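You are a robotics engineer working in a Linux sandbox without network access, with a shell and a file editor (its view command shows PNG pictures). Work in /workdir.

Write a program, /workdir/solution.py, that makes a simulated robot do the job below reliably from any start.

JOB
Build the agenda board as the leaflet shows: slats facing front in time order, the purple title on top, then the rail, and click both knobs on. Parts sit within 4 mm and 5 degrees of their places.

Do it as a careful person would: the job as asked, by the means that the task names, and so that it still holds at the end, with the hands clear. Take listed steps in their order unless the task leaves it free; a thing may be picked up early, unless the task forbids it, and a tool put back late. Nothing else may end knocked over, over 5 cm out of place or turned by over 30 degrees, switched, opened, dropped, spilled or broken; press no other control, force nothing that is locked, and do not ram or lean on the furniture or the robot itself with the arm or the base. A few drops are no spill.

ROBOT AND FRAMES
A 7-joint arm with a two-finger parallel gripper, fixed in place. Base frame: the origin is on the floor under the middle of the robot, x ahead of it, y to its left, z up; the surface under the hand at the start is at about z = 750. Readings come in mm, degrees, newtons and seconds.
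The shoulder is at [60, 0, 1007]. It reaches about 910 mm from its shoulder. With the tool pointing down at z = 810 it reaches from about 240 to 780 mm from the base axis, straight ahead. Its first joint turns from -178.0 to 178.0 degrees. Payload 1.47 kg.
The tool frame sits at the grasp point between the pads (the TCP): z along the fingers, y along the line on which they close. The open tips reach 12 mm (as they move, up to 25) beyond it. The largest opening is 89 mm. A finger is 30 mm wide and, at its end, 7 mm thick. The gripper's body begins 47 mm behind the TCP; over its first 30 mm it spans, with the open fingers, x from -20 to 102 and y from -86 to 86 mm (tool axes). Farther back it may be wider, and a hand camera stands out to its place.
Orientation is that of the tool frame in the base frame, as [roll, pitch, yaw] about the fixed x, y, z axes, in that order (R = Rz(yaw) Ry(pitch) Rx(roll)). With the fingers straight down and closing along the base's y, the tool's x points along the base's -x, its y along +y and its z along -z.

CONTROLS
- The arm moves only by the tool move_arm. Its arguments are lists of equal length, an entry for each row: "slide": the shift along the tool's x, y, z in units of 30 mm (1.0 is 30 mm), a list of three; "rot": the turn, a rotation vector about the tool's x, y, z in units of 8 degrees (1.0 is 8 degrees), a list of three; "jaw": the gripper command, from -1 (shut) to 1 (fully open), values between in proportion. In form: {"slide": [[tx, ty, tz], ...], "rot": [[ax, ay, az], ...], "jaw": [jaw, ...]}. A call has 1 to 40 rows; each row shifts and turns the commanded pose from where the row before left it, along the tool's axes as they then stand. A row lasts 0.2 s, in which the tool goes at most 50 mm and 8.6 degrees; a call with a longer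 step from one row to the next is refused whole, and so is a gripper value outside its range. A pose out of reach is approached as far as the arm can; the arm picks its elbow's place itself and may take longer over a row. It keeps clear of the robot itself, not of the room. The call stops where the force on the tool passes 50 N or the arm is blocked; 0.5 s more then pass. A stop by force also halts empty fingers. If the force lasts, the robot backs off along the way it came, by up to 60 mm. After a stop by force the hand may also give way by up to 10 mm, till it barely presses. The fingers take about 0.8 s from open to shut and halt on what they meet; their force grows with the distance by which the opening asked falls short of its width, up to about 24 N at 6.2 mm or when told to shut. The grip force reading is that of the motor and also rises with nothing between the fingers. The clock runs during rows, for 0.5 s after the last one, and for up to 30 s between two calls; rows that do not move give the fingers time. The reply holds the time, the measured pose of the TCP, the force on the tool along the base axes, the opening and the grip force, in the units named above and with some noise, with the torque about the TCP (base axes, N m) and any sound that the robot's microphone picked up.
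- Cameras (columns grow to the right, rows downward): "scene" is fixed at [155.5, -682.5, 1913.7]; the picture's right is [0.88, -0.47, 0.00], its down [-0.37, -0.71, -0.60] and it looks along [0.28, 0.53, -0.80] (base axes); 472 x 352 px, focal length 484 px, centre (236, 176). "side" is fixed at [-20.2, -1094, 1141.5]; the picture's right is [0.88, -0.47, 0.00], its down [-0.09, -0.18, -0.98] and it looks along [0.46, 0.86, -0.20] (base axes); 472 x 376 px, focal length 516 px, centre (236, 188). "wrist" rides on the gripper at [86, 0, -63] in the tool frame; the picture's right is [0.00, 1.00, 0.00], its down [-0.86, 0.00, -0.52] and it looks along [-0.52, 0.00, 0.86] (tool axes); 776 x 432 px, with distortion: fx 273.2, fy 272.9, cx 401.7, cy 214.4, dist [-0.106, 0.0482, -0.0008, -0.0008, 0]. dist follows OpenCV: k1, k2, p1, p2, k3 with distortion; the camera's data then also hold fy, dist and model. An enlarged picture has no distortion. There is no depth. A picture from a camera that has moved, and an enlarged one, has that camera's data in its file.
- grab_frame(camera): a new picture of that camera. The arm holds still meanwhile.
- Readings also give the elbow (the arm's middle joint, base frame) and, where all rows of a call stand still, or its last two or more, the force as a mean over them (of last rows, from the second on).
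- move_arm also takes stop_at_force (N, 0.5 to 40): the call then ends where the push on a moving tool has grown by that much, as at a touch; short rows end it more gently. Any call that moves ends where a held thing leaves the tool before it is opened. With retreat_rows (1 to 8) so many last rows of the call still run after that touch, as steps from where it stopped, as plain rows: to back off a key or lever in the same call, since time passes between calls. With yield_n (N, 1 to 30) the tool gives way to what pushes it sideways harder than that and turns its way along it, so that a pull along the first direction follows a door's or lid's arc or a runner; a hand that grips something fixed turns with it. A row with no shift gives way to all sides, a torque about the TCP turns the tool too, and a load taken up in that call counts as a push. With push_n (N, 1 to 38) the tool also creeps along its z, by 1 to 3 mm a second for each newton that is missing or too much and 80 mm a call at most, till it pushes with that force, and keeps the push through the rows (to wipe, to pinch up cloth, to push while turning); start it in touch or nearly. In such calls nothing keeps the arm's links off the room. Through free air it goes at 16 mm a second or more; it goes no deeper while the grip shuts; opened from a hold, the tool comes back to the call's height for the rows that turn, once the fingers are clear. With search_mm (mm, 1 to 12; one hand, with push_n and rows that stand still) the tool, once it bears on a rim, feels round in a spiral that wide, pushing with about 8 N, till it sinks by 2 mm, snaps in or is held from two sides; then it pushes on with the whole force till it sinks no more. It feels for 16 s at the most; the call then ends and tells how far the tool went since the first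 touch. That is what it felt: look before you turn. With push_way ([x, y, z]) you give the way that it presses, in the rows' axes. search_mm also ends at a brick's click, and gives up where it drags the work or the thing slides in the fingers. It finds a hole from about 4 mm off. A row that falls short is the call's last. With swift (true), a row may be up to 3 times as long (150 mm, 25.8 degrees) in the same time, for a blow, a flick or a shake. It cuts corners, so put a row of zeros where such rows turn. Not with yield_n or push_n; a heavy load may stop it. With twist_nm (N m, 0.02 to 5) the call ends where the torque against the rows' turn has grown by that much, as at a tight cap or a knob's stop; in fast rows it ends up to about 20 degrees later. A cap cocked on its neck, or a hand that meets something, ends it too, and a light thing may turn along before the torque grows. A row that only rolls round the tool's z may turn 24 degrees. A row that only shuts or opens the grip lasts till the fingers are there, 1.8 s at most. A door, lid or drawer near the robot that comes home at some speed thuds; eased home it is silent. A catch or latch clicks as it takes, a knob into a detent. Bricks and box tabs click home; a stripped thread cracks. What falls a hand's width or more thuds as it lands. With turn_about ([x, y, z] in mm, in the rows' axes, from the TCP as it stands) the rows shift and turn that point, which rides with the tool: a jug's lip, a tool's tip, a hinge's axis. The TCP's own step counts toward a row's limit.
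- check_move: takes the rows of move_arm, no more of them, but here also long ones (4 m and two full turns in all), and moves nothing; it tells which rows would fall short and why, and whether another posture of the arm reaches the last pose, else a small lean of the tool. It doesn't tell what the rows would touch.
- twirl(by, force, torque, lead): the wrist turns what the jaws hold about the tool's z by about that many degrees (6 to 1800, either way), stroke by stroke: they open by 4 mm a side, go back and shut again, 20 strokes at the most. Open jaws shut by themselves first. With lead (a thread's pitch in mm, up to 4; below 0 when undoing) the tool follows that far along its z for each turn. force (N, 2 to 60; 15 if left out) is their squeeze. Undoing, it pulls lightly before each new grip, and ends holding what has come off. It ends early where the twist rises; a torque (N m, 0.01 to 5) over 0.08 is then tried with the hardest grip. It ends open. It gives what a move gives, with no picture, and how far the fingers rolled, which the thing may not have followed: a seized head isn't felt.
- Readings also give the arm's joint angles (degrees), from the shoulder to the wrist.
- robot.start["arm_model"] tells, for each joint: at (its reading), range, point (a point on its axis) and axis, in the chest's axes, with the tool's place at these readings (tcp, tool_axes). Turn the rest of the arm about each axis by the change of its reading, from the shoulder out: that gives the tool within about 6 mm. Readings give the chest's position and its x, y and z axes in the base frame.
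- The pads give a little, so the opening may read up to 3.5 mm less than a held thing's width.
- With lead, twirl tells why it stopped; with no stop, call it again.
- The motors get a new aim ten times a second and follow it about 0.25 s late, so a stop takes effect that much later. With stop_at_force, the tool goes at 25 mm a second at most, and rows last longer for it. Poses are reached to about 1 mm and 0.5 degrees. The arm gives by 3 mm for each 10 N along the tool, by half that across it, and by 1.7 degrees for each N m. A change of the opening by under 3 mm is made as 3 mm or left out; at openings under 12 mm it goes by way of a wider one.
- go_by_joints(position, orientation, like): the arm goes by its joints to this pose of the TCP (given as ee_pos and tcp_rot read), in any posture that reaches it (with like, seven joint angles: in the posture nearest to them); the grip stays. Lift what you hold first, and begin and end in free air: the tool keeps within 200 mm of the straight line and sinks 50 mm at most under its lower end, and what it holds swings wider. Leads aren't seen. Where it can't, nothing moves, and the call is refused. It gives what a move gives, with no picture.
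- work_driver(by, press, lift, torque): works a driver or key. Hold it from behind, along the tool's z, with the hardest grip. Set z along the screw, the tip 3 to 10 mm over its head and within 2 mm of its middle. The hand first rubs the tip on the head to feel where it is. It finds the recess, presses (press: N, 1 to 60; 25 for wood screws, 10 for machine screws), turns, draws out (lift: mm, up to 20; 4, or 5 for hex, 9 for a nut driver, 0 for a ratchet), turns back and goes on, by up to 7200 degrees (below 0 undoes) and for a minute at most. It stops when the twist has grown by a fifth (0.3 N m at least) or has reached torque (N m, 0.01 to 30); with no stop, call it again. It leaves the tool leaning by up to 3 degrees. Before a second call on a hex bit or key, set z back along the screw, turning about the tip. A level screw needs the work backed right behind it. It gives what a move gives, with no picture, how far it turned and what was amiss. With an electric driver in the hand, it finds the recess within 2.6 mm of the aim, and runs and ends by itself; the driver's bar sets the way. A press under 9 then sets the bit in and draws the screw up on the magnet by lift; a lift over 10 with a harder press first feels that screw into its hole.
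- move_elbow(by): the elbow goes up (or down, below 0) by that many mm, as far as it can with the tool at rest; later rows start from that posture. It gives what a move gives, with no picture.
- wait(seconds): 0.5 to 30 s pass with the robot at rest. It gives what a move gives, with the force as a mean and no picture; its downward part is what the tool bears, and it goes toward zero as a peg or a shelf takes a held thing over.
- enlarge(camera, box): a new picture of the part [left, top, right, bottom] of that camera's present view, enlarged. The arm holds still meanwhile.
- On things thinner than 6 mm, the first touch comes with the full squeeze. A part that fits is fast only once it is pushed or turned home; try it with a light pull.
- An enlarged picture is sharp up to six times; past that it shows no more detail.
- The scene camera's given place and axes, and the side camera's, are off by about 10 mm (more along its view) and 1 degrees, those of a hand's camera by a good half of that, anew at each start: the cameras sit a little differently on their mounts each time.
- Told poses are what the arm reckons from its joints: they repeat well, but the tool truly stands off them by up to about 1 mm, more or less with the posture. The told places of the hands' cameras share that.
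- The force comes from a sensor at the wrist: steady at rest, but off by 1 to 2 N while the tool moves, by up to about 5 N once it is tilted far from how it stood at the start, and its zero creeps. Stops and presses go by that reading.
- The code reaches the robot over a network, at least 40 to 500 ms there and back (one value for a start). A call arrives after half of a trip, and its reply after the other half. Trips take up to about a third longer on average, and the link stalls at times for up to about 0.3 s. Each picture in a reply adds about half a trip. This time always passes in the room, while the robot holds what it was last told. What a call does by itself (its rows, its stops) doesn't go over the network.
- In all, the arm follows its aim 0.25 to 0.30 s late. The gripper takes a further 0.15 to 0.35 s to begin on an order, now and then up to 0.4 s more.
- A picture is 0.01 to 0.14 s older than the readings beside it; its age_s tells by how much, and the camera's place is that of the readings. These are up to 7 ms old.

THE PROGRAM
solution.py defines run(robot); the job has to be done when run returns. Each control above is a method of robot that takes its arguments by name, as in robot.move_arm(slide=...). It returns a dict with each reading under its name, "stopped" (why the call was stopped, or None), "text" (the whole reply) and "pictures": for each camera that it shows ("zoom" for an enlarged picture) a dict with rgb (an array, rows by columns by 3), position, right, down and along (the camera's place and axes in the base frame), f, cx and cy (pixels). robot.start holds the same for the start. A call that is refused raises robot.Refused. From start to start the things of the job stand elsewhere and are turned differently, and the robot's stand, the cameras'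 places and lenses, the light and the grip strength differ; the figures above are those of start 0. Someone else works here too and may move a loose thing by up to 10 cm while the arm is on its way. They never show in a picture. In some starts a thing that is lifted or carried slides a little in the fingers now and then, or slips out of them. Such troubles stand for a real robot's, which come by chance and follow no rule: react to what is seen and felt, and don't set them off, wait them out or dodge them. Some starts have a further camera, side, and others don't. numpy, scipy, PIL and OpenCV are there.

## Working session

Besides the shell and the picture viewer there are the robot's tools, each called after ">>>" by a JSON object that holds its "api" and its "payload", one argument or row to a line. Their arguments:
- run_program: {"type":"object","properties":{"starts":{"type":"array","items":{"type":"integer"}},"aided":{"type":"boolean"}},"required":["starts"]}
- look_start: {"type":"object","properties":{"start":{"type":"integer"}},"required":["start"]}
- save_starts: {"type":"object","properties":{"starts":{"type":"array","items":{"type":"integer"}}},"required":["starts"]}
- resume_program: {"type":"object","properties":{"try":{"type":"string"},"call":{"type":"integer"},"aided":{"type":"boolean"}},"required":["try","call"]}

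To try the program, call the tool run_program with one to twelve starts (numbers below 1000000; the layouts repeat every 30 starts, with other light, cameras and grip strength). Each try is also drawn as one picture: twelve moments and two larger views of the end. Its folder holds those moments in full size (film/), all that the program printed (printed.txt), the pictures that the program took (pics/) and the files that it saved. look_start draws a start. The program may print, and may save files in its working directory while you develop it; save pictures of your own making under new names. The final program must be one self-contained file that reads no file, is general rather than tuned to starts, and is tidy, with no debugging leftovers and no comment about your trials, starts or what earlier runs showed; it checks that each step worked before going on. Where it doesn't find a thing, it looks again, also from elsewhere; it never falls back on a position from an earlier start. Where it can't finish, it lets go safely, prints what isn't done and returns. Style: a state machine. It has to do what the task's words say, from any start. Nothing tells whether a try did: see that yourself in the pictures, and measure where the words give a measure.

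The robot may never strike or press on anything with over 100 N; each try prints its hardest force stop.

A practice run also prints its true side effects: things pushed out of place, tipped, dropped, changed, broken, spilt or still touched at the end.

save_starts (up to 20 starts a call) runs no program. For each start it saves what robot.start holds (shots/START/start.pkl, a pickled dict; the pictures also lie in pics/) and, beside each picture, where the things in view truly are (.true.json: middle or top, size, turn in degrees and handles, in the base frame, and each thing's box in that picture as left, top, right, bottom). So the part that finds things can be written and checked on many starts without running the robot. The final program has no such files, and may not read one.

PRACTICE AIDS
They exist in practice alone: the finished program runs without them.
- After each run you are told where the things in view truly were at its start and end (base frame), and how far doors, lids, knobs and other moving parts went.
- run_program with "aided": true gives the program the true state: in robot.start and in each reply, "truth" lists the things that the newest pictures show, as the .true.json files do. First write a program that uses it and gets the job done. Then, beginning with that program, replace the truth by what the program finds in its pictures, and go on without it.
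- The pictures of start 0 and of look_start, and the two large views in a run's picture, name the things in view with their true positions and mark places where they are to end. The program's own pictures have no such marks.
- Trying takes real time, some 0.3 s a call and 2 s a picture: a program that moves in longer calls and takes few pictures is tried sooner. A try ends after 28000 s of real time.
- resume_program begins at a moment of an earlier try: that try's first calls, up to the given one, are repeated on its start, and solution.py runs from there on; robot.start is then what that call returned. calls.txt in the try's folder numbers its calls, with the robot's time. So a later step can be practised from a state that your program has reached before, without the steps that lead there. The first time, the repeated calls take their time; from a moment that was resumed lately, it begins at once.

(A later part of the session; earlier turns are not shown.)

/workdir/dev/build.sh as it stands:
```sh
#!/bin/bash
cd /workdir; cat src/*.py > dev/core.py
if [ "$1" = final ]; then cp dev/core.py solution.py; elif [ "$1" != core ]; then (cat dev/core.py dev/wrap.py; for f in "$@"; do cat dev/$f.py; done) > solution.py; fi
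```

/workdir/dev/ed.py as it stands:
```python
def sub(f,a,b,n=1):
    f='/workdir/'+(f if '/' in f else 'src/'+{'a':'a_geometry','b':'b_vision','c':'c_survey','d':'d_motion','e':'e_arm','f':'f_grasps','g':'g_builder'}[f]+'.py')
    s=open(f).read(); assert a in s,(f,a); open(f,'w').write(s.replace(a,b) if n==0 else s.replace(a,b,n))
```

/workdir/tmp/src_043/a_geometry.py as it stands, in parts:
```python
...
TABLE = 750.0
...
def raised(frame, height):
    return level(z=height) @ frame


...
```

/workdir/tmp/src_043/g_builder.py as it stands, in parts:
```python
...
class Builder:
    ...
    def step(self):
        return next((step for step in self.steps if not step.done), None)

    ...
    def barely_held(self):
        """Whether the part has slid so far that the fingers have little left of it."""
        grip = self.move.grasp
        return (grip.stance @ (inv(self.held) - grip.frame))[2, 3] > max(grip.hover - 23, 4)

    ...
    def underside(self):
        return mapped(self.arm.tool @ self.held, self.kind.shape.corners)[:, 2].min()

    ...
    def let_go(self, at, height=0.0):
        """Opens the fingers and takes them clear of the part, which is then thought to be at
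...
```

View /workdir/tmp/a.png

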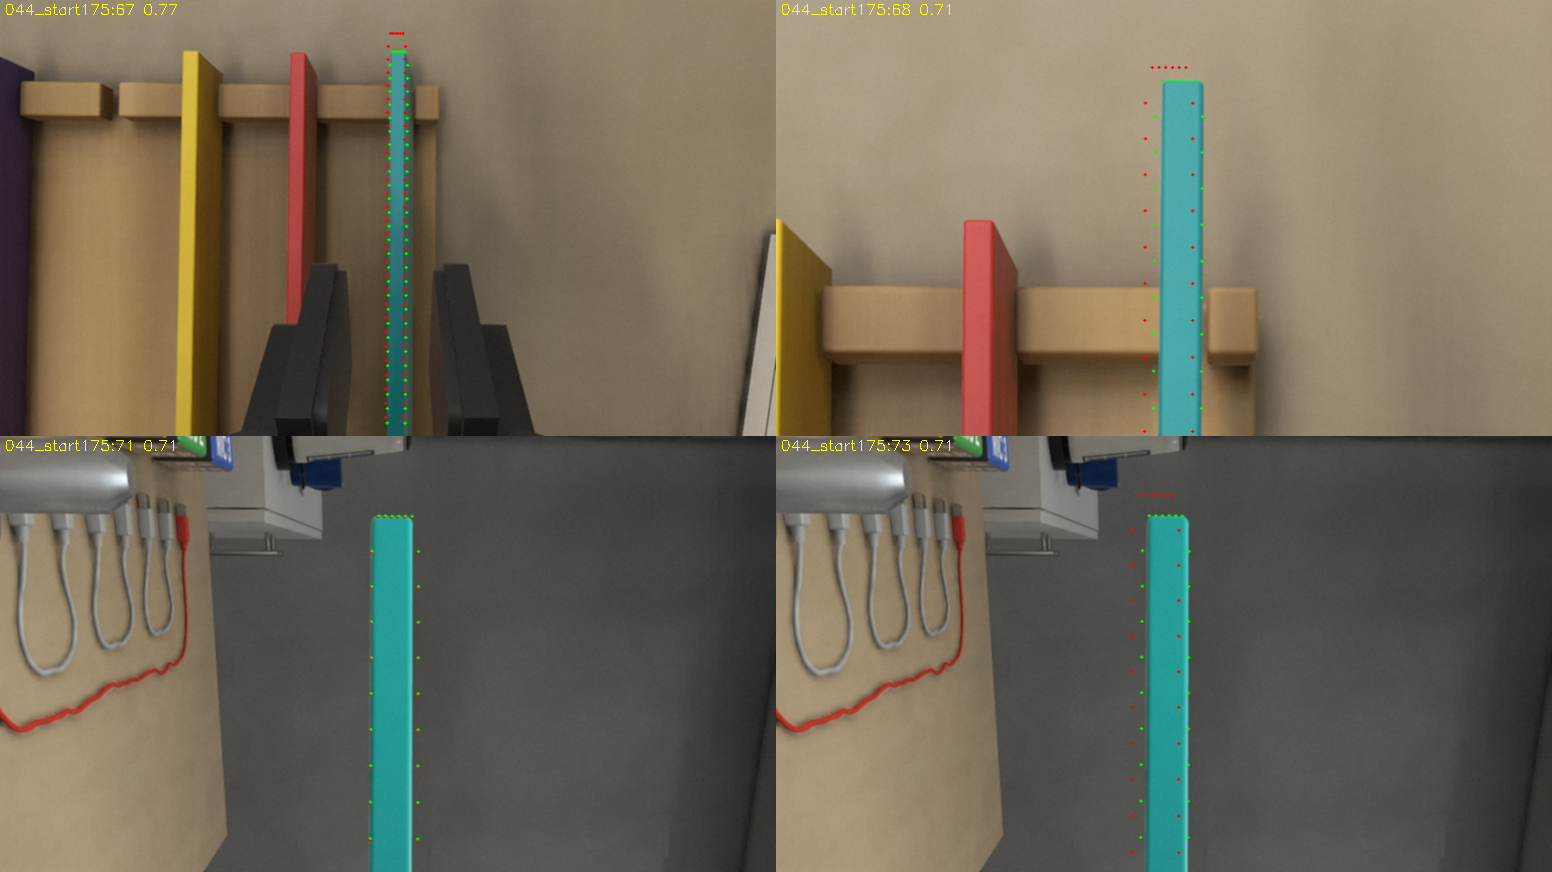

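```bash
cd /workdir; sed -n '246,300p' runs/044_start175/log.txt | cut -c1-200
```

```text
   #115 224.0 move1  [691.8, 430.4, 824.1] [171.6, -19.9, 95.6] F[0.1, -0.2, -0.4] w19.8 j[25, 60, 12, 56, 5, 49, -68] e[310, 127, 1109]  
   #116 225.1 move2  [692.2, 430.5, 852.1] [171.5, -19.9, 95.6] F[-0.1, 0.0, -0.7] w19.8 j[25, 58, 12, 54, 5, 52, -67] e[306, 125, 1118]  
== SURVEY teal call 116 real 269
   #117 227.1 move1  [692.1, 430.5, 851.8] [171.5, -19.9, 95.6] F[0.2, -0.3, -0.4] w89.0 j[25, 58, 12, 54, 5, 52, -67] e[306, 125, 1118]  
  route [array([692., 430., 901.]), array([ 520., -303., 1164.])] 0.1s
   #118 228.4 move2  [692.2, 430.6, 902.3] [171.5, -19.9, 95.6] F[-0.2, -0.1, 0.1] w89.0 j[25, 56, 12, 50, 5, 58, -66] e[302, 124, 1128]  
   #119 233.1 move20  [522.3, -304.0, 1164.6] [180.0, -27.9, -33.1] F[-0.4, 0.0, -0.8] w89.0 j[-15, -6, -17, 102, -2, 56, 1] e[74, -19, 1304]  
   #120 234.4 move3  [522.2, -303.8, 1164.3] [179.9, -28.0, -33.3] F[-0.1, 0.1, -0.8] w89.0 j[-15, -6, -17, 102, -3, 56, 2] e[73, -19, 1304]  
   #121 grab_frame  (432, 776, 3) f273.2
  route [array([ 355.,   26., 1162.])] 0.0s
   #122 237.7 move10  [355.5, 26.6, 1163.5] [179.9, -30.1, 5.0] F[0.1, -0.4, -0.9] w89.0 j[2, -58, 2, 138, 2, 69, -2] e[-159, -6, 1209]  
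   #123 grab_frame  (432, 776, 3) f273.2
  route [array([ 521.,  369., 1164.])] 0.0s
   #124 240.7 move10  [521.5, 370.0, 1166.5] [-179.9, -27.4, 38.7] F[-0.5, 0.4, -0.8] w89.0 j[14, 2, 25, 92, -1, 58, 1] e[112, 36, 1298]  
   #125 grab_frame  (432, 776, 3) f273.2
  spot metal (489,-107,74) (461,-205,74) (532,8,67) (970,44,0) (847,457,7) 4.1s
  spot black (568,-166,0) (607,-211,0) (769,-580,0) (670,-580,0) (343,194,0) 1.0s
  spot teal (701,431,95) (708,350,95) (695,512,95) (714,270,95) (684,593,97) 2.7s
  spot teal (699,428,95) (700,344,92) (692,509,95) (700,264,89) (696,590,86) 3.2s
  spot green (527,414,92) (529,333,92) (530,499,83) (532,252,92) (809,231,63) 2.0s
  spot yellow (626,414,92) (628,333,92) (624,495,92) (736,-580,0) (627,250,89) 1.8s
  spot orange (491,404,92) (489,485,92) (489,310,83) (646,-144,60) (687,-73,60) 3.8s
  spot red (662,418,92) (664,337,92) (649,512,100) (648,-414,146) (581,-369,146) 5.1s
  spot purple (560,415,92) (562,334,92) (558,496,92) (565,253,92) (566,576,83) 3.8s
== FIND teal call 125 real 307
  route [array([ 623.,  319., 1070.])] 0.0s
   #126 258.5 move5  [623.7, 318.5, 1069.2] [-179.8, -1.6, 29.8] F[0.3, 0.2, -0.4] w89.0 j[22, 44, 19, 39, -13, 98, 4] e[274, 105, 1185]  
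   #127 enlarge [210, 0, 462, 112] (436, 776, 3) f796.0
  route [array([ 543.,  391., 1035.])] 0.0s
   #128 260.7 move5  [542.8, 390.6, 1035.7] [-179.7, -32.2, 38.7] F[-0.1, -0.2, -0.7] w89.0 j[14, 7, 26, 111, -6, 31, 4] e[136, 42, 1292]  
   #129 enlarge [361, 68, 541, 215] (436, 776, 3) f772.4
  L042_SLAT sup 0.82 d [ 0.69 -1.96  0.06] r [-0.57  0.01  0.71] at [524.91 413.29 756.06] r[ -0.57   0.01 -87.62] 1.0s
  L043_SLAT sup 1.00 d [-4.51  1.65 -0.16] r [-0.28 -0.07  1.08] at [627.47 418.47 755.84] r[ -0.28  -0.07 -87.25] 1.2s
  L044_SLAT sup 0.00 d [0. 0. 0.] r [ 0.  0. -0.] at [491.25 404.   756.  ] r[  0.     0.   -88.33] 0.0s
  L045_SLAT sup 0.82 d [-2.13 -0.3  -0.02] r [ 0.09 -0.08  1.06] at [661.57 420.09 755.98] r[  0.09  -0.08 -87.27] 0.7s
  L046_SLAT sup 0.97 d [-0.23 -0.34 -0.19] r [-0.13 -0.02  1.12] at [559.58 415.22 755.81] r[ -0.13  -0.02 -87.21] 0.2s
  L047_SLAT sup 0.64 d [ 1.12  0.46 -1.73] r [-0.06 -0.59  0.17] at [697.15 420.99 748.62] r[  7.87  -0.59 -87.08] 0.7s
  L048_SLAT sup 0.60 d [ 0.2   0.03 -1.45] r [ 0.09 -1.01 -0.02] at [697.21 420.58 747.18] r[  7.96  -1.6  -87.09] 1.2s
  contrast 0.94
  L049_SLAT sup 1.00 d [ 0.    0.   -0.01] r [-0. -0.  0.] at [697.21 420.58 747.17] r[  7.96  -1.6  -87.09] 0.0s
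  L050_SLAT sup 0.40 d [-0.57 -0.01 -0.04] r [-0. -0.  0.] at [697.18 421.15 747.14] r[  7.96  -1.6  -87.09] 0.2s
  L051_SLAT sup 0.56 d [-1.16 -1.42 23.65] r [ 0.07 -2.4   0.33] at [693.55 422.7  773.66] r[  0.06  -2.4  -86.93] 0.9s
  L052_SLAT sup 0.57 d [ 0.01  0.05 -0.09] r [ 0.08 -0.12 -0.04] at [693.62 422.67 773.57] r[  0.14  -2.53 -86.97] 1.2s
  contrast 0.98
  L053_SLAT sup 0.75 d [ 0.09  0.07 -0.  ] r [-0.  0. -0.] at [693.7  422.59 773.57] r[  0.14  -2.53 -86.97] 0.2s
  L054_SLAT sup 0.39 d [-0.44  0.   -0.03] r [-0.  0. -0.] at [693.6  423.11 773.54] r[  0.14  -2.53 -86.97] 0.2s
  L055_SLAT sup 0.47 d [ 1.47  4.78 -0.47] r [-13.51  -3.03  -0.25] at [706.11 420.65 749.56] r[ 31.48  -3.03 -87.14] 1.4s
  L056_SLAT sup 0.62 d [-0.4  -4.4   4.99] r [-23.75  -4.67  -2.31] at [697.08 419.53 752.99] r[  7.63  -7.79 -87.21] 1.6s
  contrast 0.95
  L057_SLAT sup 0.86 d [0.25 0.   0.  ] r [-0.  0.  0.] at [697.09 419.28 753.  ] r[  7.63  -7.79 -87.21] 0.7s
  L058_SLAT sup 0.47 d [-0.02  0.03 -0.  ] r [-0.  0.  0.] at [697.11 419.54 752.99] r[  7.63  -7.79 -87.21] 0.3s
  L059_SLAT sup 0.34 d [ 1.41 18.21  5.13] r [16.84 -1.17  0.91] at [724.7  422.35 761.1 ] r[106.83  -1.28 -86.52] 3.1s
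  L060_SLAT sup 0.35 d [-0.09 -0.04  0.06] r [ 0.83 -0.17 -0.04] at [724.6  422.43 761.32] r[107.66  -1.45 -86.58] 2.6s
  contrast 0.01
  contrast 0.49
```

```bash
cd /workdir; cat src/b_vision.py
```

```text
# -------------------------------------------------------------------------------- vision

class Picture:
    """A wrist camera picture. `mount` corrects the told camera pose; `hand` masks the fingers."""

    def __init__(self, data, mount, hand=()):
        self.rgb = np.ascontiguousarray(data["rgb"])
        self.told = np.eye(4)
        axes = np.column_stack([data["right"], data["down"], data["along"]])
        self.told[:3, :3] = Rotation.from_matrix(axes).as_matrix()
        self.told[:3, 3] = data["position"]
        self.camera = self.told @ mount
        self.focal = np.array([data["f"], data.get("fy", data["f"])])
        self.centre = np.array([data["cx"], data["cy"]]) - 0.5
        self.distortion = data.get("dist")
        self.size = np.array(self.rgb.shape[1::-1])
        self.hand = list(hand)
        self.tones = cv2.GaussianBlur(np.log(self.rgb.astype(np.float32) + 25), (0, 0), 0.8)

    def project(self, points):
        """Pixels of points in the camera's frame; what is out of view lands outside."""
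        plane = np.clip(points[..., :2] / np.maximum(points[..., 2:], 1e-3), -3, 3)
        if self.distortion is not None:
            k1, k2, p1, p2 = self.distortion[:4]
            x, y = plane[..., 0], plane[..., 1]
            r2 = x * x + y * y
            gain = 1 + k1 * r2 + k2 * r2 * r2
            plane = np.stack([x * gain + 2 * p1 * x * y + p2 * (r2 + 2 * x * x),
                              y * gain + 2 * p2 * x * y + p1 * (r2 + 2 * y * y)], axis=-1)
        return plane * self.focal + self.centre

    def inside(self, pixels, border=2.0):
        return ((pixels > border) & (pixels < self.size - 1 - border)).all(axis=-1)

    def covered(self, points, others=()):
        """Which base-frame points are behind the hand or behind other boxes."""
        return behind([*self.hand, *others], self.camera[:3, 3], points)

    def sample(self, image, points, others=()):
        """The image's values at a grid of base-frame points, and where these are in view."""
        pixels = self.project(mapped(inv(self.camera), points)).astype(np.float32)
        seen = self.inside(pixels)
        seen[seen] = ~self.covered(points[seen], others)
        return cv2.remap(image, pixels[..., 0], pixels[..., 1], cv2.INTER_LINEAR), seen


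def face_grid(frame, xs, ys, zs):
    """A two-dimensional grid of points on a face; one of the three ranges is a single value."""
    grid = np.stack(np.meshgrid(xs, ys, zs, indexing="ij"), axis=-1).squeeze()
    return mapped(frame, grid)


class Sight:
    """The edges of one shape that one picture should show when the shape is near `frame`."""

    def __init__(self, picture, shape, frame, others=()):
        self.picture = picture
        shown = shape.showing(mapped(inv(frame), picture.camera[:3, 3]))
        points = mapped(frame, shape.points[shown])
        pixels = picture.project(mapped(inv(picture.camera), points))
        shown[shown] = picture.inside(pixels, 4) & ~picture.covered(points, others)
        self.points, self.tangents = shape.points[shown], shape.tangents[shown]
        ways = np.abs(self.tangents).argmax(axis=1)
        self.weights = 1 / np.sqrt(np.bincount(ways, minlength=3)[ways] + 4)
        size = shape.high - shape.low
        self.lengthwise = size[ways] > 2 * np.median(size)

    def pixels(self, relative):
        """Where the samples fall, the edges' normals there, and the pixels per mm."""
        points = mapped(relative, self.points)
        pixels = self.picture.project(points)
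        along = self.picture.project(points + 0.01 * self.tangents @ relative[:3, :3].T) - pixels
        along /= norm(along, axis=1, keepdims=True) + 1e-12
        return pixels, along[:, ::-1] * (1, -1), self.picture.focal[0] / np.median(points[:, 2])

    def edges(self, relative, reach):
        """The picture's best edge within `reach` mm of each sample, and whether there is one."""
        pixels, normals, scale = self.pixels(relative)
        reach = np.clip(reach * scale, 2.5, 30)
        steps = np.arange(-reach - 1, reach + 1.01, 0.5)
        along = normals[:, ::-1] * (1, -1)
        grid = (pixels[:, None, None] + steps[:, None, None] * normals[:, None, None]
                + np.arange(-2, 3)[:, None] * along[:, None, None])
        profile = np.stack([map_coordinates(self.picture.tones[..., channel],
                                            [grid[..., 1], grid[..., 0]], order=1, mode="nearest")
                            for channel in range(3)], axis=-1).mean(axis=2)
        slope = norm(profile[:, 2:] - profile[:, :-2], axis=-1)
        before, peak, after, steps = slope[:, :-2], slope[:, 1:-1], slope[:, 2:], steps[2:-2]
        merit = ((peak >= before) & (peak >= after)) * np.sqrt(peak) * np.exp(-(steps / reach) ** 2)
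        best = np.arange(len(merit)), merit.argmax(axis=1)
        bend = np.minimum(before[best] - 2 * peak[best] + after[best], -1e-9)
        offsets = steps[best[1]] + np.clip(0.25 * (before[best] - after[best]) / bend, -0.5, 0.5)
        clear = (merit[best] > 0) & (peak[best] > 0.025)
        return pixels + offsets[:, None] * normals, normals, clear, scale

    def hits(self, relative):
        """Which samples lie on an edge of the picture."""
        found, normals, clear, scale = self.edges(relative, 1.2)
        misses = np.abs(((self.pixels(relative)[0] - found) * normals).sum(axis=1))
        return clear & (misses < max(1.2, 0.4 * scale))

    def contrast(self, relative, look):
        """How much the image `look` differs between the two sides of the edges."""
        if len(self.points) < 12:
            return 0.0
        pixels, normals, scale = self.pixels(relative)
        first, second = [map_coordinates(look, (pixels + side * scale * normals).T[::-1], order=1)
                         for side in (2, -2)]
        return np.abs(first - second).mean()

    def scores(self, relatives, step, tones):
        """How well each of many poses puts the samples on edges of `tones`, to `step` mm."""
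        _, normals, scale = self.pixels(relatives[len(relatives) // 2])
        blur = max(1.0, 0.45 * step * scale)
        soft = cv2.GaussianBlur(tones, (0, 0), blur).reshape(*tones.shape[:2], -1)
        dy, dx = np.gradient(soft * blur, axis=(0, 1))
        tensor = np.stack([dx * dx, 2 * dx * dy, dy * dy], axis=-1).sum(axis=2)
        keep = np.linspace(0, len(normals) - 1, min(160, len(normals))).astype(int)
        nx, ny = normals[keep].T
        across, lengthwise = np.c_[nx * nx, nx * ny, ny * ny], np.c_[ny * ny, -nx * ny, nx * nx]
        scores = []
        for batch in np.array_split(relatives, len(relatives) // 2000 + 1):
            points = self.points[keep] @ batch[:, :3, :3].transpose(0, 2, 1) + batch[:, None, :3, 3]
            pixels = self.picture.project(points)
            column, row = np.clip(np.rint(pixels), 0, self.picture.size - 1).astype(int).T
            local = tensor[row.T, column.T]
            strength = np.sqrt(np.maximum((local * (across - 2 * lengthwise)).sum(axis=-1), 0))
            scores.append(np.average(self.picture.inside(pixels) * strength / (strength + 0.04),
                                     axis=1, weights=self.weights[keep]))
        return np.concatenate(scores)


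def support_of(sights, relatives):
    """From 0 to 1: how well the pictures confirm both the long edges and the ends."""
    if not sights:
        return 0.0
    hits = np.concatenate([sight.hits(relative) for sight, relative in zip(sights, relatives)])
    lengthwise = np.concatenate([sight.lengthwise for sight in sights])
    sides, ends = [hits[group].mean() if group.sum() > 4 else hits.mean()
                   for group in (lengthwise, ~lengthwise)]
    return np.sqrt(sides * (0.1 + 0.9 * ends))


def refine(sights, relatives, sigma, start=None, reaches=(2.5, 1.5, 1.0, 0.6, 0.4)):
    """Robust least squares: the parameters for which `relatives(parameters)`, the poses of
    the sights' shapes in their cameras, fit the pictures. `sigma` is their prior spread."""
    sigma = np.maximum(sigma, 1e-6)
    values = np.zeros(len(sigma)) if start is None else np.array(start, float)
    free = np.flatnonzero(sigma > 1e-5)
    for reach in reaches:
        found = [sight.edges(relative, reach) for sight, relative in zip(sights, relatives(values))]

        def misses(trial):
            return np.concatenate([
                ((sight.picture.project(mapped(relative, sight.points)) - pixels) * normals)
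                .sum(axis=1)[clear]
                for sight, relative, (pixels, normals, clear, _)
                in zip(sights, relatives(trial), found)])

        slack = np.concatenate([np.full(clear.sum(), max(0.6, 0.3 * reach * scale))
                                for _, _, clear, scale in found])
        now = misses(values)
        slopes = np.column_stack([(misses(values + 0.01 * np.eye(len(values))[k]) - now) / 0.01
                                  for k in free])
        for _ in range(4):
            weights = 0.5 / (1 + (now / slack) ** 2) ** 2
            normal = slopes.T @ (slopes * weights[:, None]) + np.diag(sigma[free] ** -2)
            values[free] -= np.linalg.solve(
                normal, slopes.T @ (weights * now) + values[free] / sigma[free] ** 2)
            now = misses(values)
    return values


def likely_changes(sights, pivot, lever, span, tones, count):
    """Searches a grid of changes of pose for the best few that are far apart. Yields each with
    the grid's step; where the span is small, no change at all comes first."""
    squares = mapped(lever, sights[0].points) ** 2
    radii = np.sqrt(np.percentile(squares.sum(axis=1, keepdims=True) - squares, 80, axis=0))
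    travel = np.array(span) * np.r_[1, 1, 1, np.radians(radii)]
    step = 1.2
    if travel.max() < 7:
        yield np.zeros(6), step
    while np.prod(2 * np.ceil(travel / step) + 1) > 16000:
        step *= 1.1
    changes = np.array(list(itertools.product(*[
        np.linspace(-reach, reach, 2 * int(np.ceil(way / step)) + 1)
        for reach, way in zip(span, travel)])))
    trials = np.tile(np.eye(4), (len(changes), 1, 1))
    trials[:, :3, :3] = Rotation.from_rotvec(changes[:, 3:], degrees=True).as_matrix()
    trials[:, :3, 3] = changes[:, :3]
    scores = sum(sight.scores(inv(sight.picture.camera) @ pivot @ trials @ lever, step,
                              tones(sight.picture)) for sight in sights)
    for _ in range(count):
        if scores.max() >= 0:
            best = changes[scores.argmax()]
            scores[np.abs((changes - best) * travel / np.maximum(span, 1e-9)).max(axis=1) < 2.5 * step] = -1
            yield best, step


def locate(pictures, shape, guess, span, sigma, others=(), pivot=None, tones=None):
    """The shape's pose near `guess`, and the share of its edges that the pictures confirm.

    Both `span` (how far to search) and `sigma` (how freely to fit) give three shifts and three
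    turns in the axes of `pivot`, by default the shape's own at its middle. `tones` may turn a
    picture into an image in which only this shape stands out."""
    if pivot is None:
        pivot = guess @ pose(shape.middle)
    lever = inv(pivot) @ guess

    def sights_at(frame):
        sights = [Sight(picture, shape, frame, others) for picture in pictures]
        return [sight for sight in sights if len(sight.points) >= 12]

    def relatives(change):
        return [inv(sight.picture.camera) @ pivot @ nudge(change) @ lever for sight in sights]

    best, sights = (guess, 0.0), sights_at(guess)
    for values, step in sights and likely_changes(
            sights, pivot, lever, span, tones or (lambda picture: picture.tones), 1 if tones else 3):
        for reaches in ((1.5 * step, step, 1.0), (1.0, 0.6, 0.4)):
            sights = sights_at(pivot @ nudge(values) @ lever)
            if sights:
                values = refine(sights, relatives, sigma, values, reaches)
        support = support_of(sights, relatives(values))
        if support > best[1] + 0.03:
            best = pivot @ nudge(values) @ lever, support
        if support > 0.92:
            break
    return best


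def calibrate(pictures, sightings, others):
    """From the plinth's poses as fitted in each picture: the correction of the camera's mount
    under which all pictures show one plinth, the pose of that, and its support. Each told pose
    may also stray a little on its own."""
    plinth = mean_level(sightings)
    sigma = np.r_[6, 6, 6, 0.5, 0.5, 0.5, 8, 8, 0.4, 0.01, 0.01, 3,
                  np.tile([0.45, 0.45, 0.45, 0.15, 0.15, 0.15], len(pictures))]

    def relatives(values):
        return [inv(picture.told @ nudge(stray) @ nudge(values[:6])) @ plinth @ nudge(values[6:12])
                for picture, stray in zip(pictures, values[12:].reshape(-1, 6))]

    def corners(poses):
        return np.ravel([picture.project(mapped(relative, PLINTH.corners))
                         for picture, relative in zip(pictures, poses)])

    seen = corners([inv(picture.camera) @ at for picture, at in zip(pictures, sightings)])
    values = least_squares(lambda trial: np.r_[corners(relatives(trial)) - seen, trial / sigma],
                           np.zeros(len(sigma)), loss="soft_l1", x_scale=sigma).x
    for reaches in ((4, 3, 2), (1.5, 1.0, 0.6, 0.6)):
        sights = [Sight(picture, PLINTH, picture.camera @ relative, others)
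                  for picture, relative in zip(pictures, relatives(values))]
        values = refine(sights, relatives, sigma, values, reaches)
    return nudge(values[:6]), plinth @ nudge(values[6:12]), support_of(sights, relatives(values))


def print_marks(picture, frame, half_length, half_depth, heights):
    """How much each spot on the front face of the thing at `frame` stands out, and which show."""
    facing = unit(mapped(inv(frame), picture.camera[:3, 3]) + (0, half_depth, 0))[1] < -0.12
    grid = face_grid(frame, np.arange(-half_length, half_length, 0.4), [-half_depth],
                     np.arange(*heights, 0.4))
    tones, seen = picture.sample(picture.tones, grid)
    return norm(tones - cv2.blur(tones, (1, 25)), axis=-1), seen & facing


def print_contrast(picture, *face):
    """How strongly a front face is lettered; 0 if it doesn't show."""
    marks, seen = print_marks(picture, *face)
    return np.percentile(marks[seen], 90) if seen.mean() > 0.5 else 0.0


def print_pattern(picture, at):
    """How the print is spread along the front of a slat at that pose, as a unit vector."""
    marks, seen = print_marks(picture, at, 85, SLAT.high[1], (10, 18))
    pattern = gaussian_filter1d((marks * seen).mean(axis=1), 4)
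    return unit(pattern - pattern.mean())


def lettering(pictures, at, face=SLAT_FACE, faintest=0.08):
    """From 1 if the front of a part at that pose shows print to -1 if it is blank; 0 if unseen."""
    contrast = max(print_contrast(picture, at, *face) for picture in pictures)
    return np.tanh((contrast - faintest) / 0.02) if contrast else 0.0
```

```bash
cd /workdir/dev; cat > /tmp/e.py <<'EOF'
from ed import sub
sub('g', '''    def slipped_out(self):
''', '''    def over_source(self):
        return norm((self.arm.tool @ self.held - self.move.source)[:2, 3]) < 8

    def slipped_out(self):
''')
sub('g', '''        still_there = norm((arm.tool @ self.held - place)[:2, 3]) < 8 and (
            self.move.direct or self.barely_held())
''', '''        still_there = self.over_source() and (self.move.direct or self.barely_held())
''')
sub('g', '''            below = raised(arm.tool @ self.held, TABLE - self.underside())
            self.astray.add(self.step.name)
            self.let_go(move.place if at_board else below, self.clear_height)
''', '''            below = raised(arm.tool @ self.held, TABLE - self.underside())
            fallen = move.place if at_board else move.source if self.over_source() else below
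            self.astray.add(self.step.name)
            self.let_go(fallen, self.clear_height)
''')
EOF
cp /tmp/e.py ./e_tmp.py; python3 e_tmp.py; rm e_tmp.py; cd ..; diff -r src tmp/src_043; cat src/d_motion.py src/e_arm.py
```

```text
diff -r src/g_builder.py tmp/src_043/g_builder.py
360,362d359
<     def over_source(self):
<         return norm((self.arm.tool @ self.held - self.move.source)[:2, 3]) < 8
< 
878c875,876
<         still_there = self.over_source() and (self.move.direct or self.barely_held())
---
>         still_there = norm((arm.tool @ self.held - place)[:2, 3]) < 8 and (
>             self.move.direct or self.barely_held())
910d907
<             fallen = move.place if at_board else move.source if self.over_source() else below
912c909
<             self.let_go(fallen, self.clear_height)
---
>             self.let_go(move.place if at_board else below, self.clear_height)


# --------------------------------------------------------------------------------- reach

SHOULDER = np.array([60.0, 0.0, 1007.0])
UPPER_ARM, FOREARM, ELBOW_OFFSET, WRIST_OFFSET, HAND_LENGTH = 297.6, 351.1, 77.5, 76.0, 247.0
LEAST_STRETCH, MOST_STRETCH, MOST_ROLL, NEAREST_EYE = 190.0, 641.0, 163.0, 280.0
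LEAST_BEND, SAFE_BEND = 2.0, 12.0
FULL_OPENING, FINGER_REACH = 89.0, 25.0
DOWN = rolled(180)
HAND_BODY = np.array([box((-30, 30), (-52, 52), (-100, -47)), box((-38, 38), (-52, 52), (-154, -100)),
                      box((-56, -33), (-17, 17), (-122, -84)), box((-38, 38), (-38, 38), (-200, -154)),
                      pose((92.7, 0, -74), (0, -31, 0)) @ box((-14, 14), (-22, 22), (-14, 14)),
                      pose((65, 0, -105), (0, -42, 0)) @ box((-36, 36), (-15, 15), (-7, 7))])


def finger_boxes(opening):
    """The fingers and their links in the tool frame; the tips draw back as they open."""
    half = opening / 2
    tip = FINGER_REACH - 13 * (opening / FULL_OPENING) ** 2
    sections = [((half, half + 9), (tip - 12, tip)), ((half, half + 13), (tip - 40, tip - 12)),
                ((0.6 * half + 4, half + 28), (-36, tip - 40)), ((8, 0.7 * half + 55), (-57, -32))]
    return np.array([box((-15, 15), side * np.array(ys), zs) for ys, zs in sections for side in (1, -1)])


def aimed(position, heading, tilt):
    """The tool pointing down with its camera toward `heading`, then tilted that way."""
    return level(*position, heading) @ DOWN @ pitched(tilt)


def heading_of(tool):
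    return bearing((tool[0, 0] - tool[1, 1], tool[1, 0] + tool[0, 1]))


def on_its_side(tool):
    """Whether one finger is above the other."""
    return abs(tool[2, 1]) > 0.7


def withdrawn(tool, distance):
    """The tool drawn off a part: upward, unless a finger is under the part."""
    return tool @ level(z=-1.3 * distance) if on_its_side(tool) else raised(tool, distance)


def azimuth(point):
    return bearing(point - SHOULDER)


def stretch(tools):
    """The least distance from shoulder to wrist with which the tool poses are reached."""
    axis = tools[..., :3, 2]
    back = SHOULDER - tools[..., :3, 3] + HAND_LENGTH * axis
    return norm(back - WRIST_OFFSET * across(back, axis), axis=-1)


def posture(tools):
    """With the elbow up: the wrist, the elbow, the way from the tool's axis to the wrist, and the
    way from there along the forearm."""
    axis = tools[..., :3, 2]
    top = tools[..., :3, 3] - HAND_LENGTH * axis
    forearm_end = SHOULDER
    for _ in range(3):
        offset = across(forearm_end - top, axis)
        wrist = top + WRIST_OFFSET * offset
        line, length = unit(wrist - SHOULDER), norm(wrist - SHOULDER, axis=-1, keepdims=True)
        foot = np.clip((length + (UPPER_ARM ** 2 - FOREARM ** 2) / length) / 2, -UPPER_ARM, UPPER_ARM)
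        elbow = SHOULDER + foot * line + np.sqrt(UPPER_ARM ** 2 - foot ** 2) * across(UP, line)
        forearm_end = elbow + ELBOW_OFFSET * across(elbow - SHOULDER + UP, unit(wrist - elbow))
    return wrist, elbow, offset, unit(forearm_end - wrist)


def wrist_roll(tools):
    """The last joint's angle, which is zero with the camera facing away from the robot."""
    offset = posture(tools)[2]
    return np.degrees(np.arctan2((offset * tools[..., :3, 1]).sum(axis=-1),
                                 -(offset * tools[..., :3, 0]).sum(axis=-1)))


def wrist_bend(tools):
    """The angle between forearm and tool; a little below zero, the wrist may flip over."""
    _, _, offset, forearm = posture(tools)
    return np.degrees(np.arctan2((forearm * offset).sum(axis=-1),
                                 -(forearm * tools[..., :3, 2]).sum(axis=-1)))


def spare_reach(tools):
    """How far the poses are from the arm's limits: mm of stretch or degrees of roll."""
    span = stretch(tools)
    return min(MOST_STRETCH - span.max(), span.min() - LEAST_STRETCH,
               MOST_ROLL - np.abs(wrist_roll(tools)).max())


def within_reach(tools):
    """The poses, drawn toward or away from the robot as far as the arm's stretch needs."""
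    tools = tools.copy()
    for _ in range(6):
        span = stretch(tools)[..., None]
        outward = across(tools[..., :3, 3] - SHOULDER, UP)
        tools[..., :3, 3] += outward * (np.clip(span, LEAST_STRETCH, MOST_STRETCH) - span)
    return tools


def link_boxes(start, end, upward, width, height, overhang):
    along = unit(end - start)
    upward = across(upward, along)
    length = norm(end - start, axis=-1, keepdims=True) / 2 + overhang
    boxes = np.tile(np.eye(4), (len(along), 1, 1))
    boxes[:, :3] = np.stack([along * length, np.cross(upward, along) * width, upward * height,
                             (start + end) / 2], axis=-1)
    return boxes


def arm_boxes(tools):
    """For each tool pose the boxes of the links. The forearm swings out to one side of the wrist."""
    wrist, elbow, offset, forearm = posture(tools)
    side = np.cross(offset, tools[:, :3, 2])
    bulge = wrist + 50 * side
    return np.stack([link_boxes(wrist - WRIST_OFFSET * offset, wrist, tools[:, :3, 2], 55, 47, 40),
                     link_boxes(bulge, bulge + 105 * forearm, np.cross(side, forearm), 60, 48, 42),
                     link_boxes(wrist, elbow, UP, 58, 48, 0),
                     link_boxes(elbow, SHOULDER, UP, 65, 55, 0)], axis=1)


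def body_boxes(tools, carried):
    """For each tool pose the boxes of arm and hand; `carried` adds boxes in the tool frame."""
    return np.concatenate([tools[:, None] @ np.concatenate([HAND_BODY, carried]), arm_boxes(tools)], axis=1)


def line_between(start, goal, step, turn_step, unwind=False):
    """Poses after `start` up to `goal`. With `unwind` the tool turns about the vertical the
    way round that keeps the last joint off its stop, else the short way."""
    turn = 0.0
    if unwind:
        wanted = azimuth(goal[:3, 3]) - azimuth(start[:3, 3]) - wrist_roll(goal) + wrist_roll(start)
        turn = wanted + wrapped(heading_of(goal) - heading_of(start) - wanted)
    lean = turn_of(inv(start) @ level(yaw=-turn) @ goal)
    way = goal[:3, 3] - start[:3, 3]
    count = int(max(norm(way) / step, (abs(turn) + norm(lean)) / turn_step)) + 1
    shares = np.arange(1, count + 1)[:, None] / count
    poses = np.tile(np.eye(4), (count, 1, 1))
    poses[:, :3, :3] = (Rotation.from_rotvec(shares * turn * UP, degrees=True).as_matrix()
                        @ start[:3, :3] @ Rotation.from_rotvec(shares * lean, degrees=True).as_matrix())
    poses[:, :3, 3] = start[:3, 3] + shares * way
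    return poses


def plan_route(start, goal, carried, obstacles, margin=18.0):
    """The shortest route by up to two waypoints that keeps clear of the obstacles, as legs of
    poses; None if there is none. Near a tight end, that end's own gap is enough. No detour
    leads toward the back of the table, where the leaflet stands, and none flips the wrist."""
    ends = np.array([start, goal])
    end_gaps = gaps(body_boxes(ends, carried), obstacles)
    least_bend = min(SAFE_BEND, wrist_bend(ends).min() - 3)

    def leg(first, last):
        poses = within_reach(line_between(first, last, 20.0, 4.0, unwind=True))
        poses[-1] = last
        if wrist_bend(poses).min() < least_bend or (np.abs(np.diff(wrist_roll(poses))) > 90).any():
            return None
        away = norm(poses[:, None, :3, 3] - ends[:, :3, 3], axis=-1)
        needed = np.minimum(margin, (end_gaps - 1 + 0.1 * away).min(axis=1))
        return poses if (gaps(body_boxes(poses, carried), obstacles) >= needed).all() else None

    shifts = np.array([(0, 0, height) + side * toward(90 + angle) for height in (0, 50, 110, 220)
                       for side, count in ((0, 1), (70, 5), (170, 5))
                       for angle in np.arange(count) * 45.0])
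    options = [np.array([end, *within_reach(np.array([pose(shift) @ end for shift in shifts[1:]]))])
               for end in ends]
    leaving = functools.cache(lambda k: leg(start, options[0][k]))
    arriving = functools.cache(lambda k: leg(options[1][k], goal))
    detours = norm(shifts * (1.5, 1.5, 1), axis=1)
    lengths = (detours[:, None] + detours
               + norm(options[0][:, None, :3, 3] - options[1][:, :3, 3], axis=-1))
    tried = 0
    for out, back in zip(*np.unravel_index(np.argsort(lengths, axis=None), lengths.shape)):
        if (out and leaving(out) is None) or (back and arriving(back) is None):
            continue
        middle = leg(options[0][out], options[1][back])
        if middle is not None:
            return [leaving(out)] * bool(out) + [middle] + [arriving(back)] * bool(back)
        tried += 1
        if tried > 1500:
            break
    return None


def plan_detour(start, goal, carried, obstacles):
    """A route by way of a high place at which the tool points down; None if there is none."""
    place = np.array([480.0, goal[1, 3] / 2, 1150.0])
    via = aimed(place, azimuth(place) - wrist_roll(goal), 0)
    there, onward = plan_route(start, via, carried, obstacles), plan_route(via, goal, carried, obstacles)
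    return there and onward and there + onward


# ----------------------------------------------------------------------------------- arm

class Trouble(Exception):
    """A step did not work."""


class Arm:
    """The robot's controls in terms of poses: `tool` is where the tool is, `aim` where it was sent."""

    def __init__(self, robot):
        self.robot = robot
        self.sounds = ""
        self.bias = np.eye(4)                          # the steady error of the pose readings
        self._note(robot.start)
        self.aim, self.opening = self.tool, FULL_OPENING
        self.mount = np.eye(4)
        self.wide_angle = Picture(robot.start["pictures"]["wrist"], self.mount)
        self.lens = inv(self.tool) @ self.wide_angle.told
        self.pairs = [(self.reading, self.wide_angle.told)]

    def _note(self, reply):
        self.reading = np.eye(4)
        self.reading[:3, :3] = Rotation.from_euler("xyz", reply["tcp_rot"], degrees=True).as_matrix()
        self.tool = pose(reply["ee_pos"]) @ self.bias @ self.reading
        self.reading[:3, 3] = reply["ee_pos"]
        self.width, self.elbow = reply["width"], np.array(reply["elbow"])
        self.joints, self.load = np.array(reply["joint angles"], float), -reply["contact_force"][2]
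        self.sounds += str(reply.get("heard", ""))

    @property
    def flipped(self):
        return abs(self.joints[4]) > 90 and self.joints[5] < 0

    @property
    def twisted(self):
        return self.flipped or abs(self.joints[2]) > 60

    @property
    def elbow_drift(self):
        """How far the elbow has swung from the place for which routes are planned."""
        return norm(self.elbow - posture(self.tool)[1])

    def follow(self, poses, **options):
        """Sends the tool through the poses, one a row; false if it was stopped on the way."""
        for first in range(0, len(poses), 40):
            rows = np.array(poses[first:first + 40])
            steps = inv(np.array([self.aim, *rows[:-1]])) @ rows
            reply = self.robot.move_arm(slide=(steps[:, :3, 3] / 30).tolist(),
                                        rot=[(turn_of(step) / 8).tolist() for step in steps],
                                        jaw=[2 * self.opening / FULL_OPENING - 1] * len(rows), **options)
            self._note(reply)
            if reply["stopped"] or "leant on" in reply["text"]:
                way = np.vstack([line_between(start, goal, 0.25, 0.25)
                                 for start, goal in zip([self.aim, *rows], rows)])
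                misses = way - self.tool
                self.aim = way[norm(misses[:, :3, :3], axis=(1, 2)).argmin()]
                self.aim[:3, 3] = way[norm(misses[:, :3, 3], axis=1).argmin(), :3, 3]
                return False
            self.aim = rows[-1]
        return True

    def slide(self, *goals, step=40.0, **options):
        """Goes in straight lines through the goals, `step` mm a row."""
        return self.follow([row for start, goal in zip([self.aim, *goals], goals)
                            for row in line_between(start, goal, step, min(8.0, step))], **options)

    def settle(self, goal, focus=(0, 0, 0)):
        """Shifts the aim until the tool's point `focus` stands where `goal` puts it. The arm
        turns in steps of half a degree, so only shifts can do that."""
        for gain in (1.0, 0.6):
            error = mapped(goal, focus) - mapped(self.tool, focus)
            if norm(error) < 0.85:
                break
            self.follow([pose(gain * error) @ self.aim] * 2)

    def travel(self, goal, obstacles, load=NOTHING):
        """Goes to the goal on a free route, with the boxes `load` in the hand."""
        task = self.aim, goal, np.concatenate([finger_boxes(self.width), load]), obstacles
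        legs = plan_route(*task) or plan_detour(*task)
        if legs is None:
            raise Trouble("there is no free route")
        for poses in legs:
            if not self.slide(*poses[::-2][::-1], step=48.0):
                raise Trouble("the arm was stopped on its way")
        if self.elbow_drift > 90:
            self._note(self.robot.move_elbow(by=200))
        if np.greater(difference(self.tool, goal), (2.5, 1.0)).any():
            self.follow([self.aim] * 3)
        if np.greater(difference(self.tool, goal), (3, 1.2)).any():
            self.aim = self.tool
            self.slide(goal, step=10)
        error = (self.tool - goal)[:3, 3]
        self.aim = pose(error * (1.0 if norm(error) > 3 else 0.3)) @ self.aim
        if norm(error) > 8:
            raise Trouble("the arm fell short")

    def wipe(self, shift):
        """Moves by the shift, bearing lightly on whatever is under the fingertips."""
        self.slide(shift @ self.aim, step=2.5, push_n=float(np.clip(3.5 - self.load, 2, 9)),
                   push_way=(-self.aim[2, :3]).tolist())
        self.aim = self.tool

    def rise_to(self, height):
        if height > self.aim[2, 3] + 1:
            self.slide(within_reach(raised(self.aim, height - self.aim[2, 3])), step=20)

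    def leave(self, height):
        """Takes the open fingers off a part and up to that height."""
        if on_its_side(self.aim):
            self.slide(withdrawn(self.aim, 35), step=10)
        self.rise_to(height)

    def unfold(self, goal):
        """Rises and, if it can, goes by the joints to the goal, so that the elbow is up."""
        self.rise_to(goal[2, 3])
        orientation = Rotation.from_matrix(goal[:3, :3]).as_euler("xyz", degrees=True)
        with contextlib.suppress(self.robot.Refused):
            for _ in range(2):
                like = self.joints.copy()
                like[::2] = azimuth(goal[:3, 3]), 0, 0, wrist_roll(goal)
                self._note(self.robot.go_by_joints(position=goal[:3, 3].tolist(),
                                                   orientation=orientation.tolist(), like=like.tolist()))
                self.aim = goal
                if self.elbow_drift < 20:
                    break

    def set_opening(self, opening):
        if opening != self.opening:
            self.opening = opening
            self.follow([self.aim])

    def _reconcile(self):
        """Fits the camera's place on the tool and the bias of the readings to all the pairs of a
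        reading and a camera pose so far, so that both tell the same place of the tool."""
        errors = [inv(reading) @ camera @ inv(self.lens) for reading, camera in self.pairs]
        terms = [np.c_[np.eye(3), reading[:3, :3].T] for reading, _ in self.pairs]
        values = [np.c_[error[:3, 3], turn_of(error)] for error in errors]
        fit = np.linalg.lstsq(np.vstack([*terms, 0.6 * np.eye(6)[3:]]),
                              np.vstack([*values, np.zeros((3, 2))]), rcond=None)[0]
        self.lens, self.bias = pose(*fit[:3].T) @ self.lens, pose(*fit[3:].T)

    def _picture(self, data, margin=0.0):
        picture = Picture(data, self.mount)
        if difference(self.tool @ self.lens, picture.told)[0] < 2.5:
            self.pairs.append((self.reading, picture.told))
            self._reconcile()
        self.tool = picture.told @ inv(self.lens)
        picture.hand = list(self.tool @ grown([*finger_boxes(self.width), HAND_BODY[0]], margin))
        return picture

    def wide_picture(self):
        return self._picture(self.robot.grab_frame(camera="wrist")["pictures"]["wrist"], 6.0)

    def close_picture(self, points, margin):
        """An enlarged picture of the points, as far as they are in view, and `margin` mm around."""
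        around = (points[:, None] + margin * np.vstack([np.eye(3), -np.eye(3)])).reshape(-1, 3)
        pixels = self.wide_angle.project(mapped(inv(self.tool @ self.lens @ self.mount), around))
        size = self.wide_angle.size
        low, high = np.clip(pixels.min(axis=0), 0, size), np.clip(pixels.max(axis=0), 0, size)
        half = np.maximum(high - low, size / 6) / 2
        middle = np.clip((low + high) / 2, half, size - half)
        corners = np.rint([*middle - half, *middle + half]).astype(int).tolist()
        return self._picture(self.robot.enlarge(camera="wrist", box=corners)["pictures"]["zoom"])

    def overlook(self, eye, target, turn=0.0):
        """The tool pose that puts the camera at `eye`, or as near as it gets, looking at `target`;
        `turn` is the camera's heading relative to the way from the robot."""
        eye = eye + max(0.0, NEAREST_EYE - norm((eye - SHOULDER)[:2])) * toward(azimuth(eye))
        heading = azimuth(eye) + turn
        ahead = np.degrees(np.arctan2((target - eye) @ toward(heading), eye[2] - target[2]))
        tool = aimed((0, 0, 0), heading, np.clip(ahead + 18, 0, 45))
        tool[:3, 3] = eye - mapped(tool, self.lens[:3, 3])
        return within_reach(tool)
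```

```bash
cd /workdir; dev/build.sh; python3 -c "import ast;ast.parse(open('solution.py').read())"; awk 'length>110' src/*.py | wc -l; cp -r src tmp/src_045
```

```text
0
```

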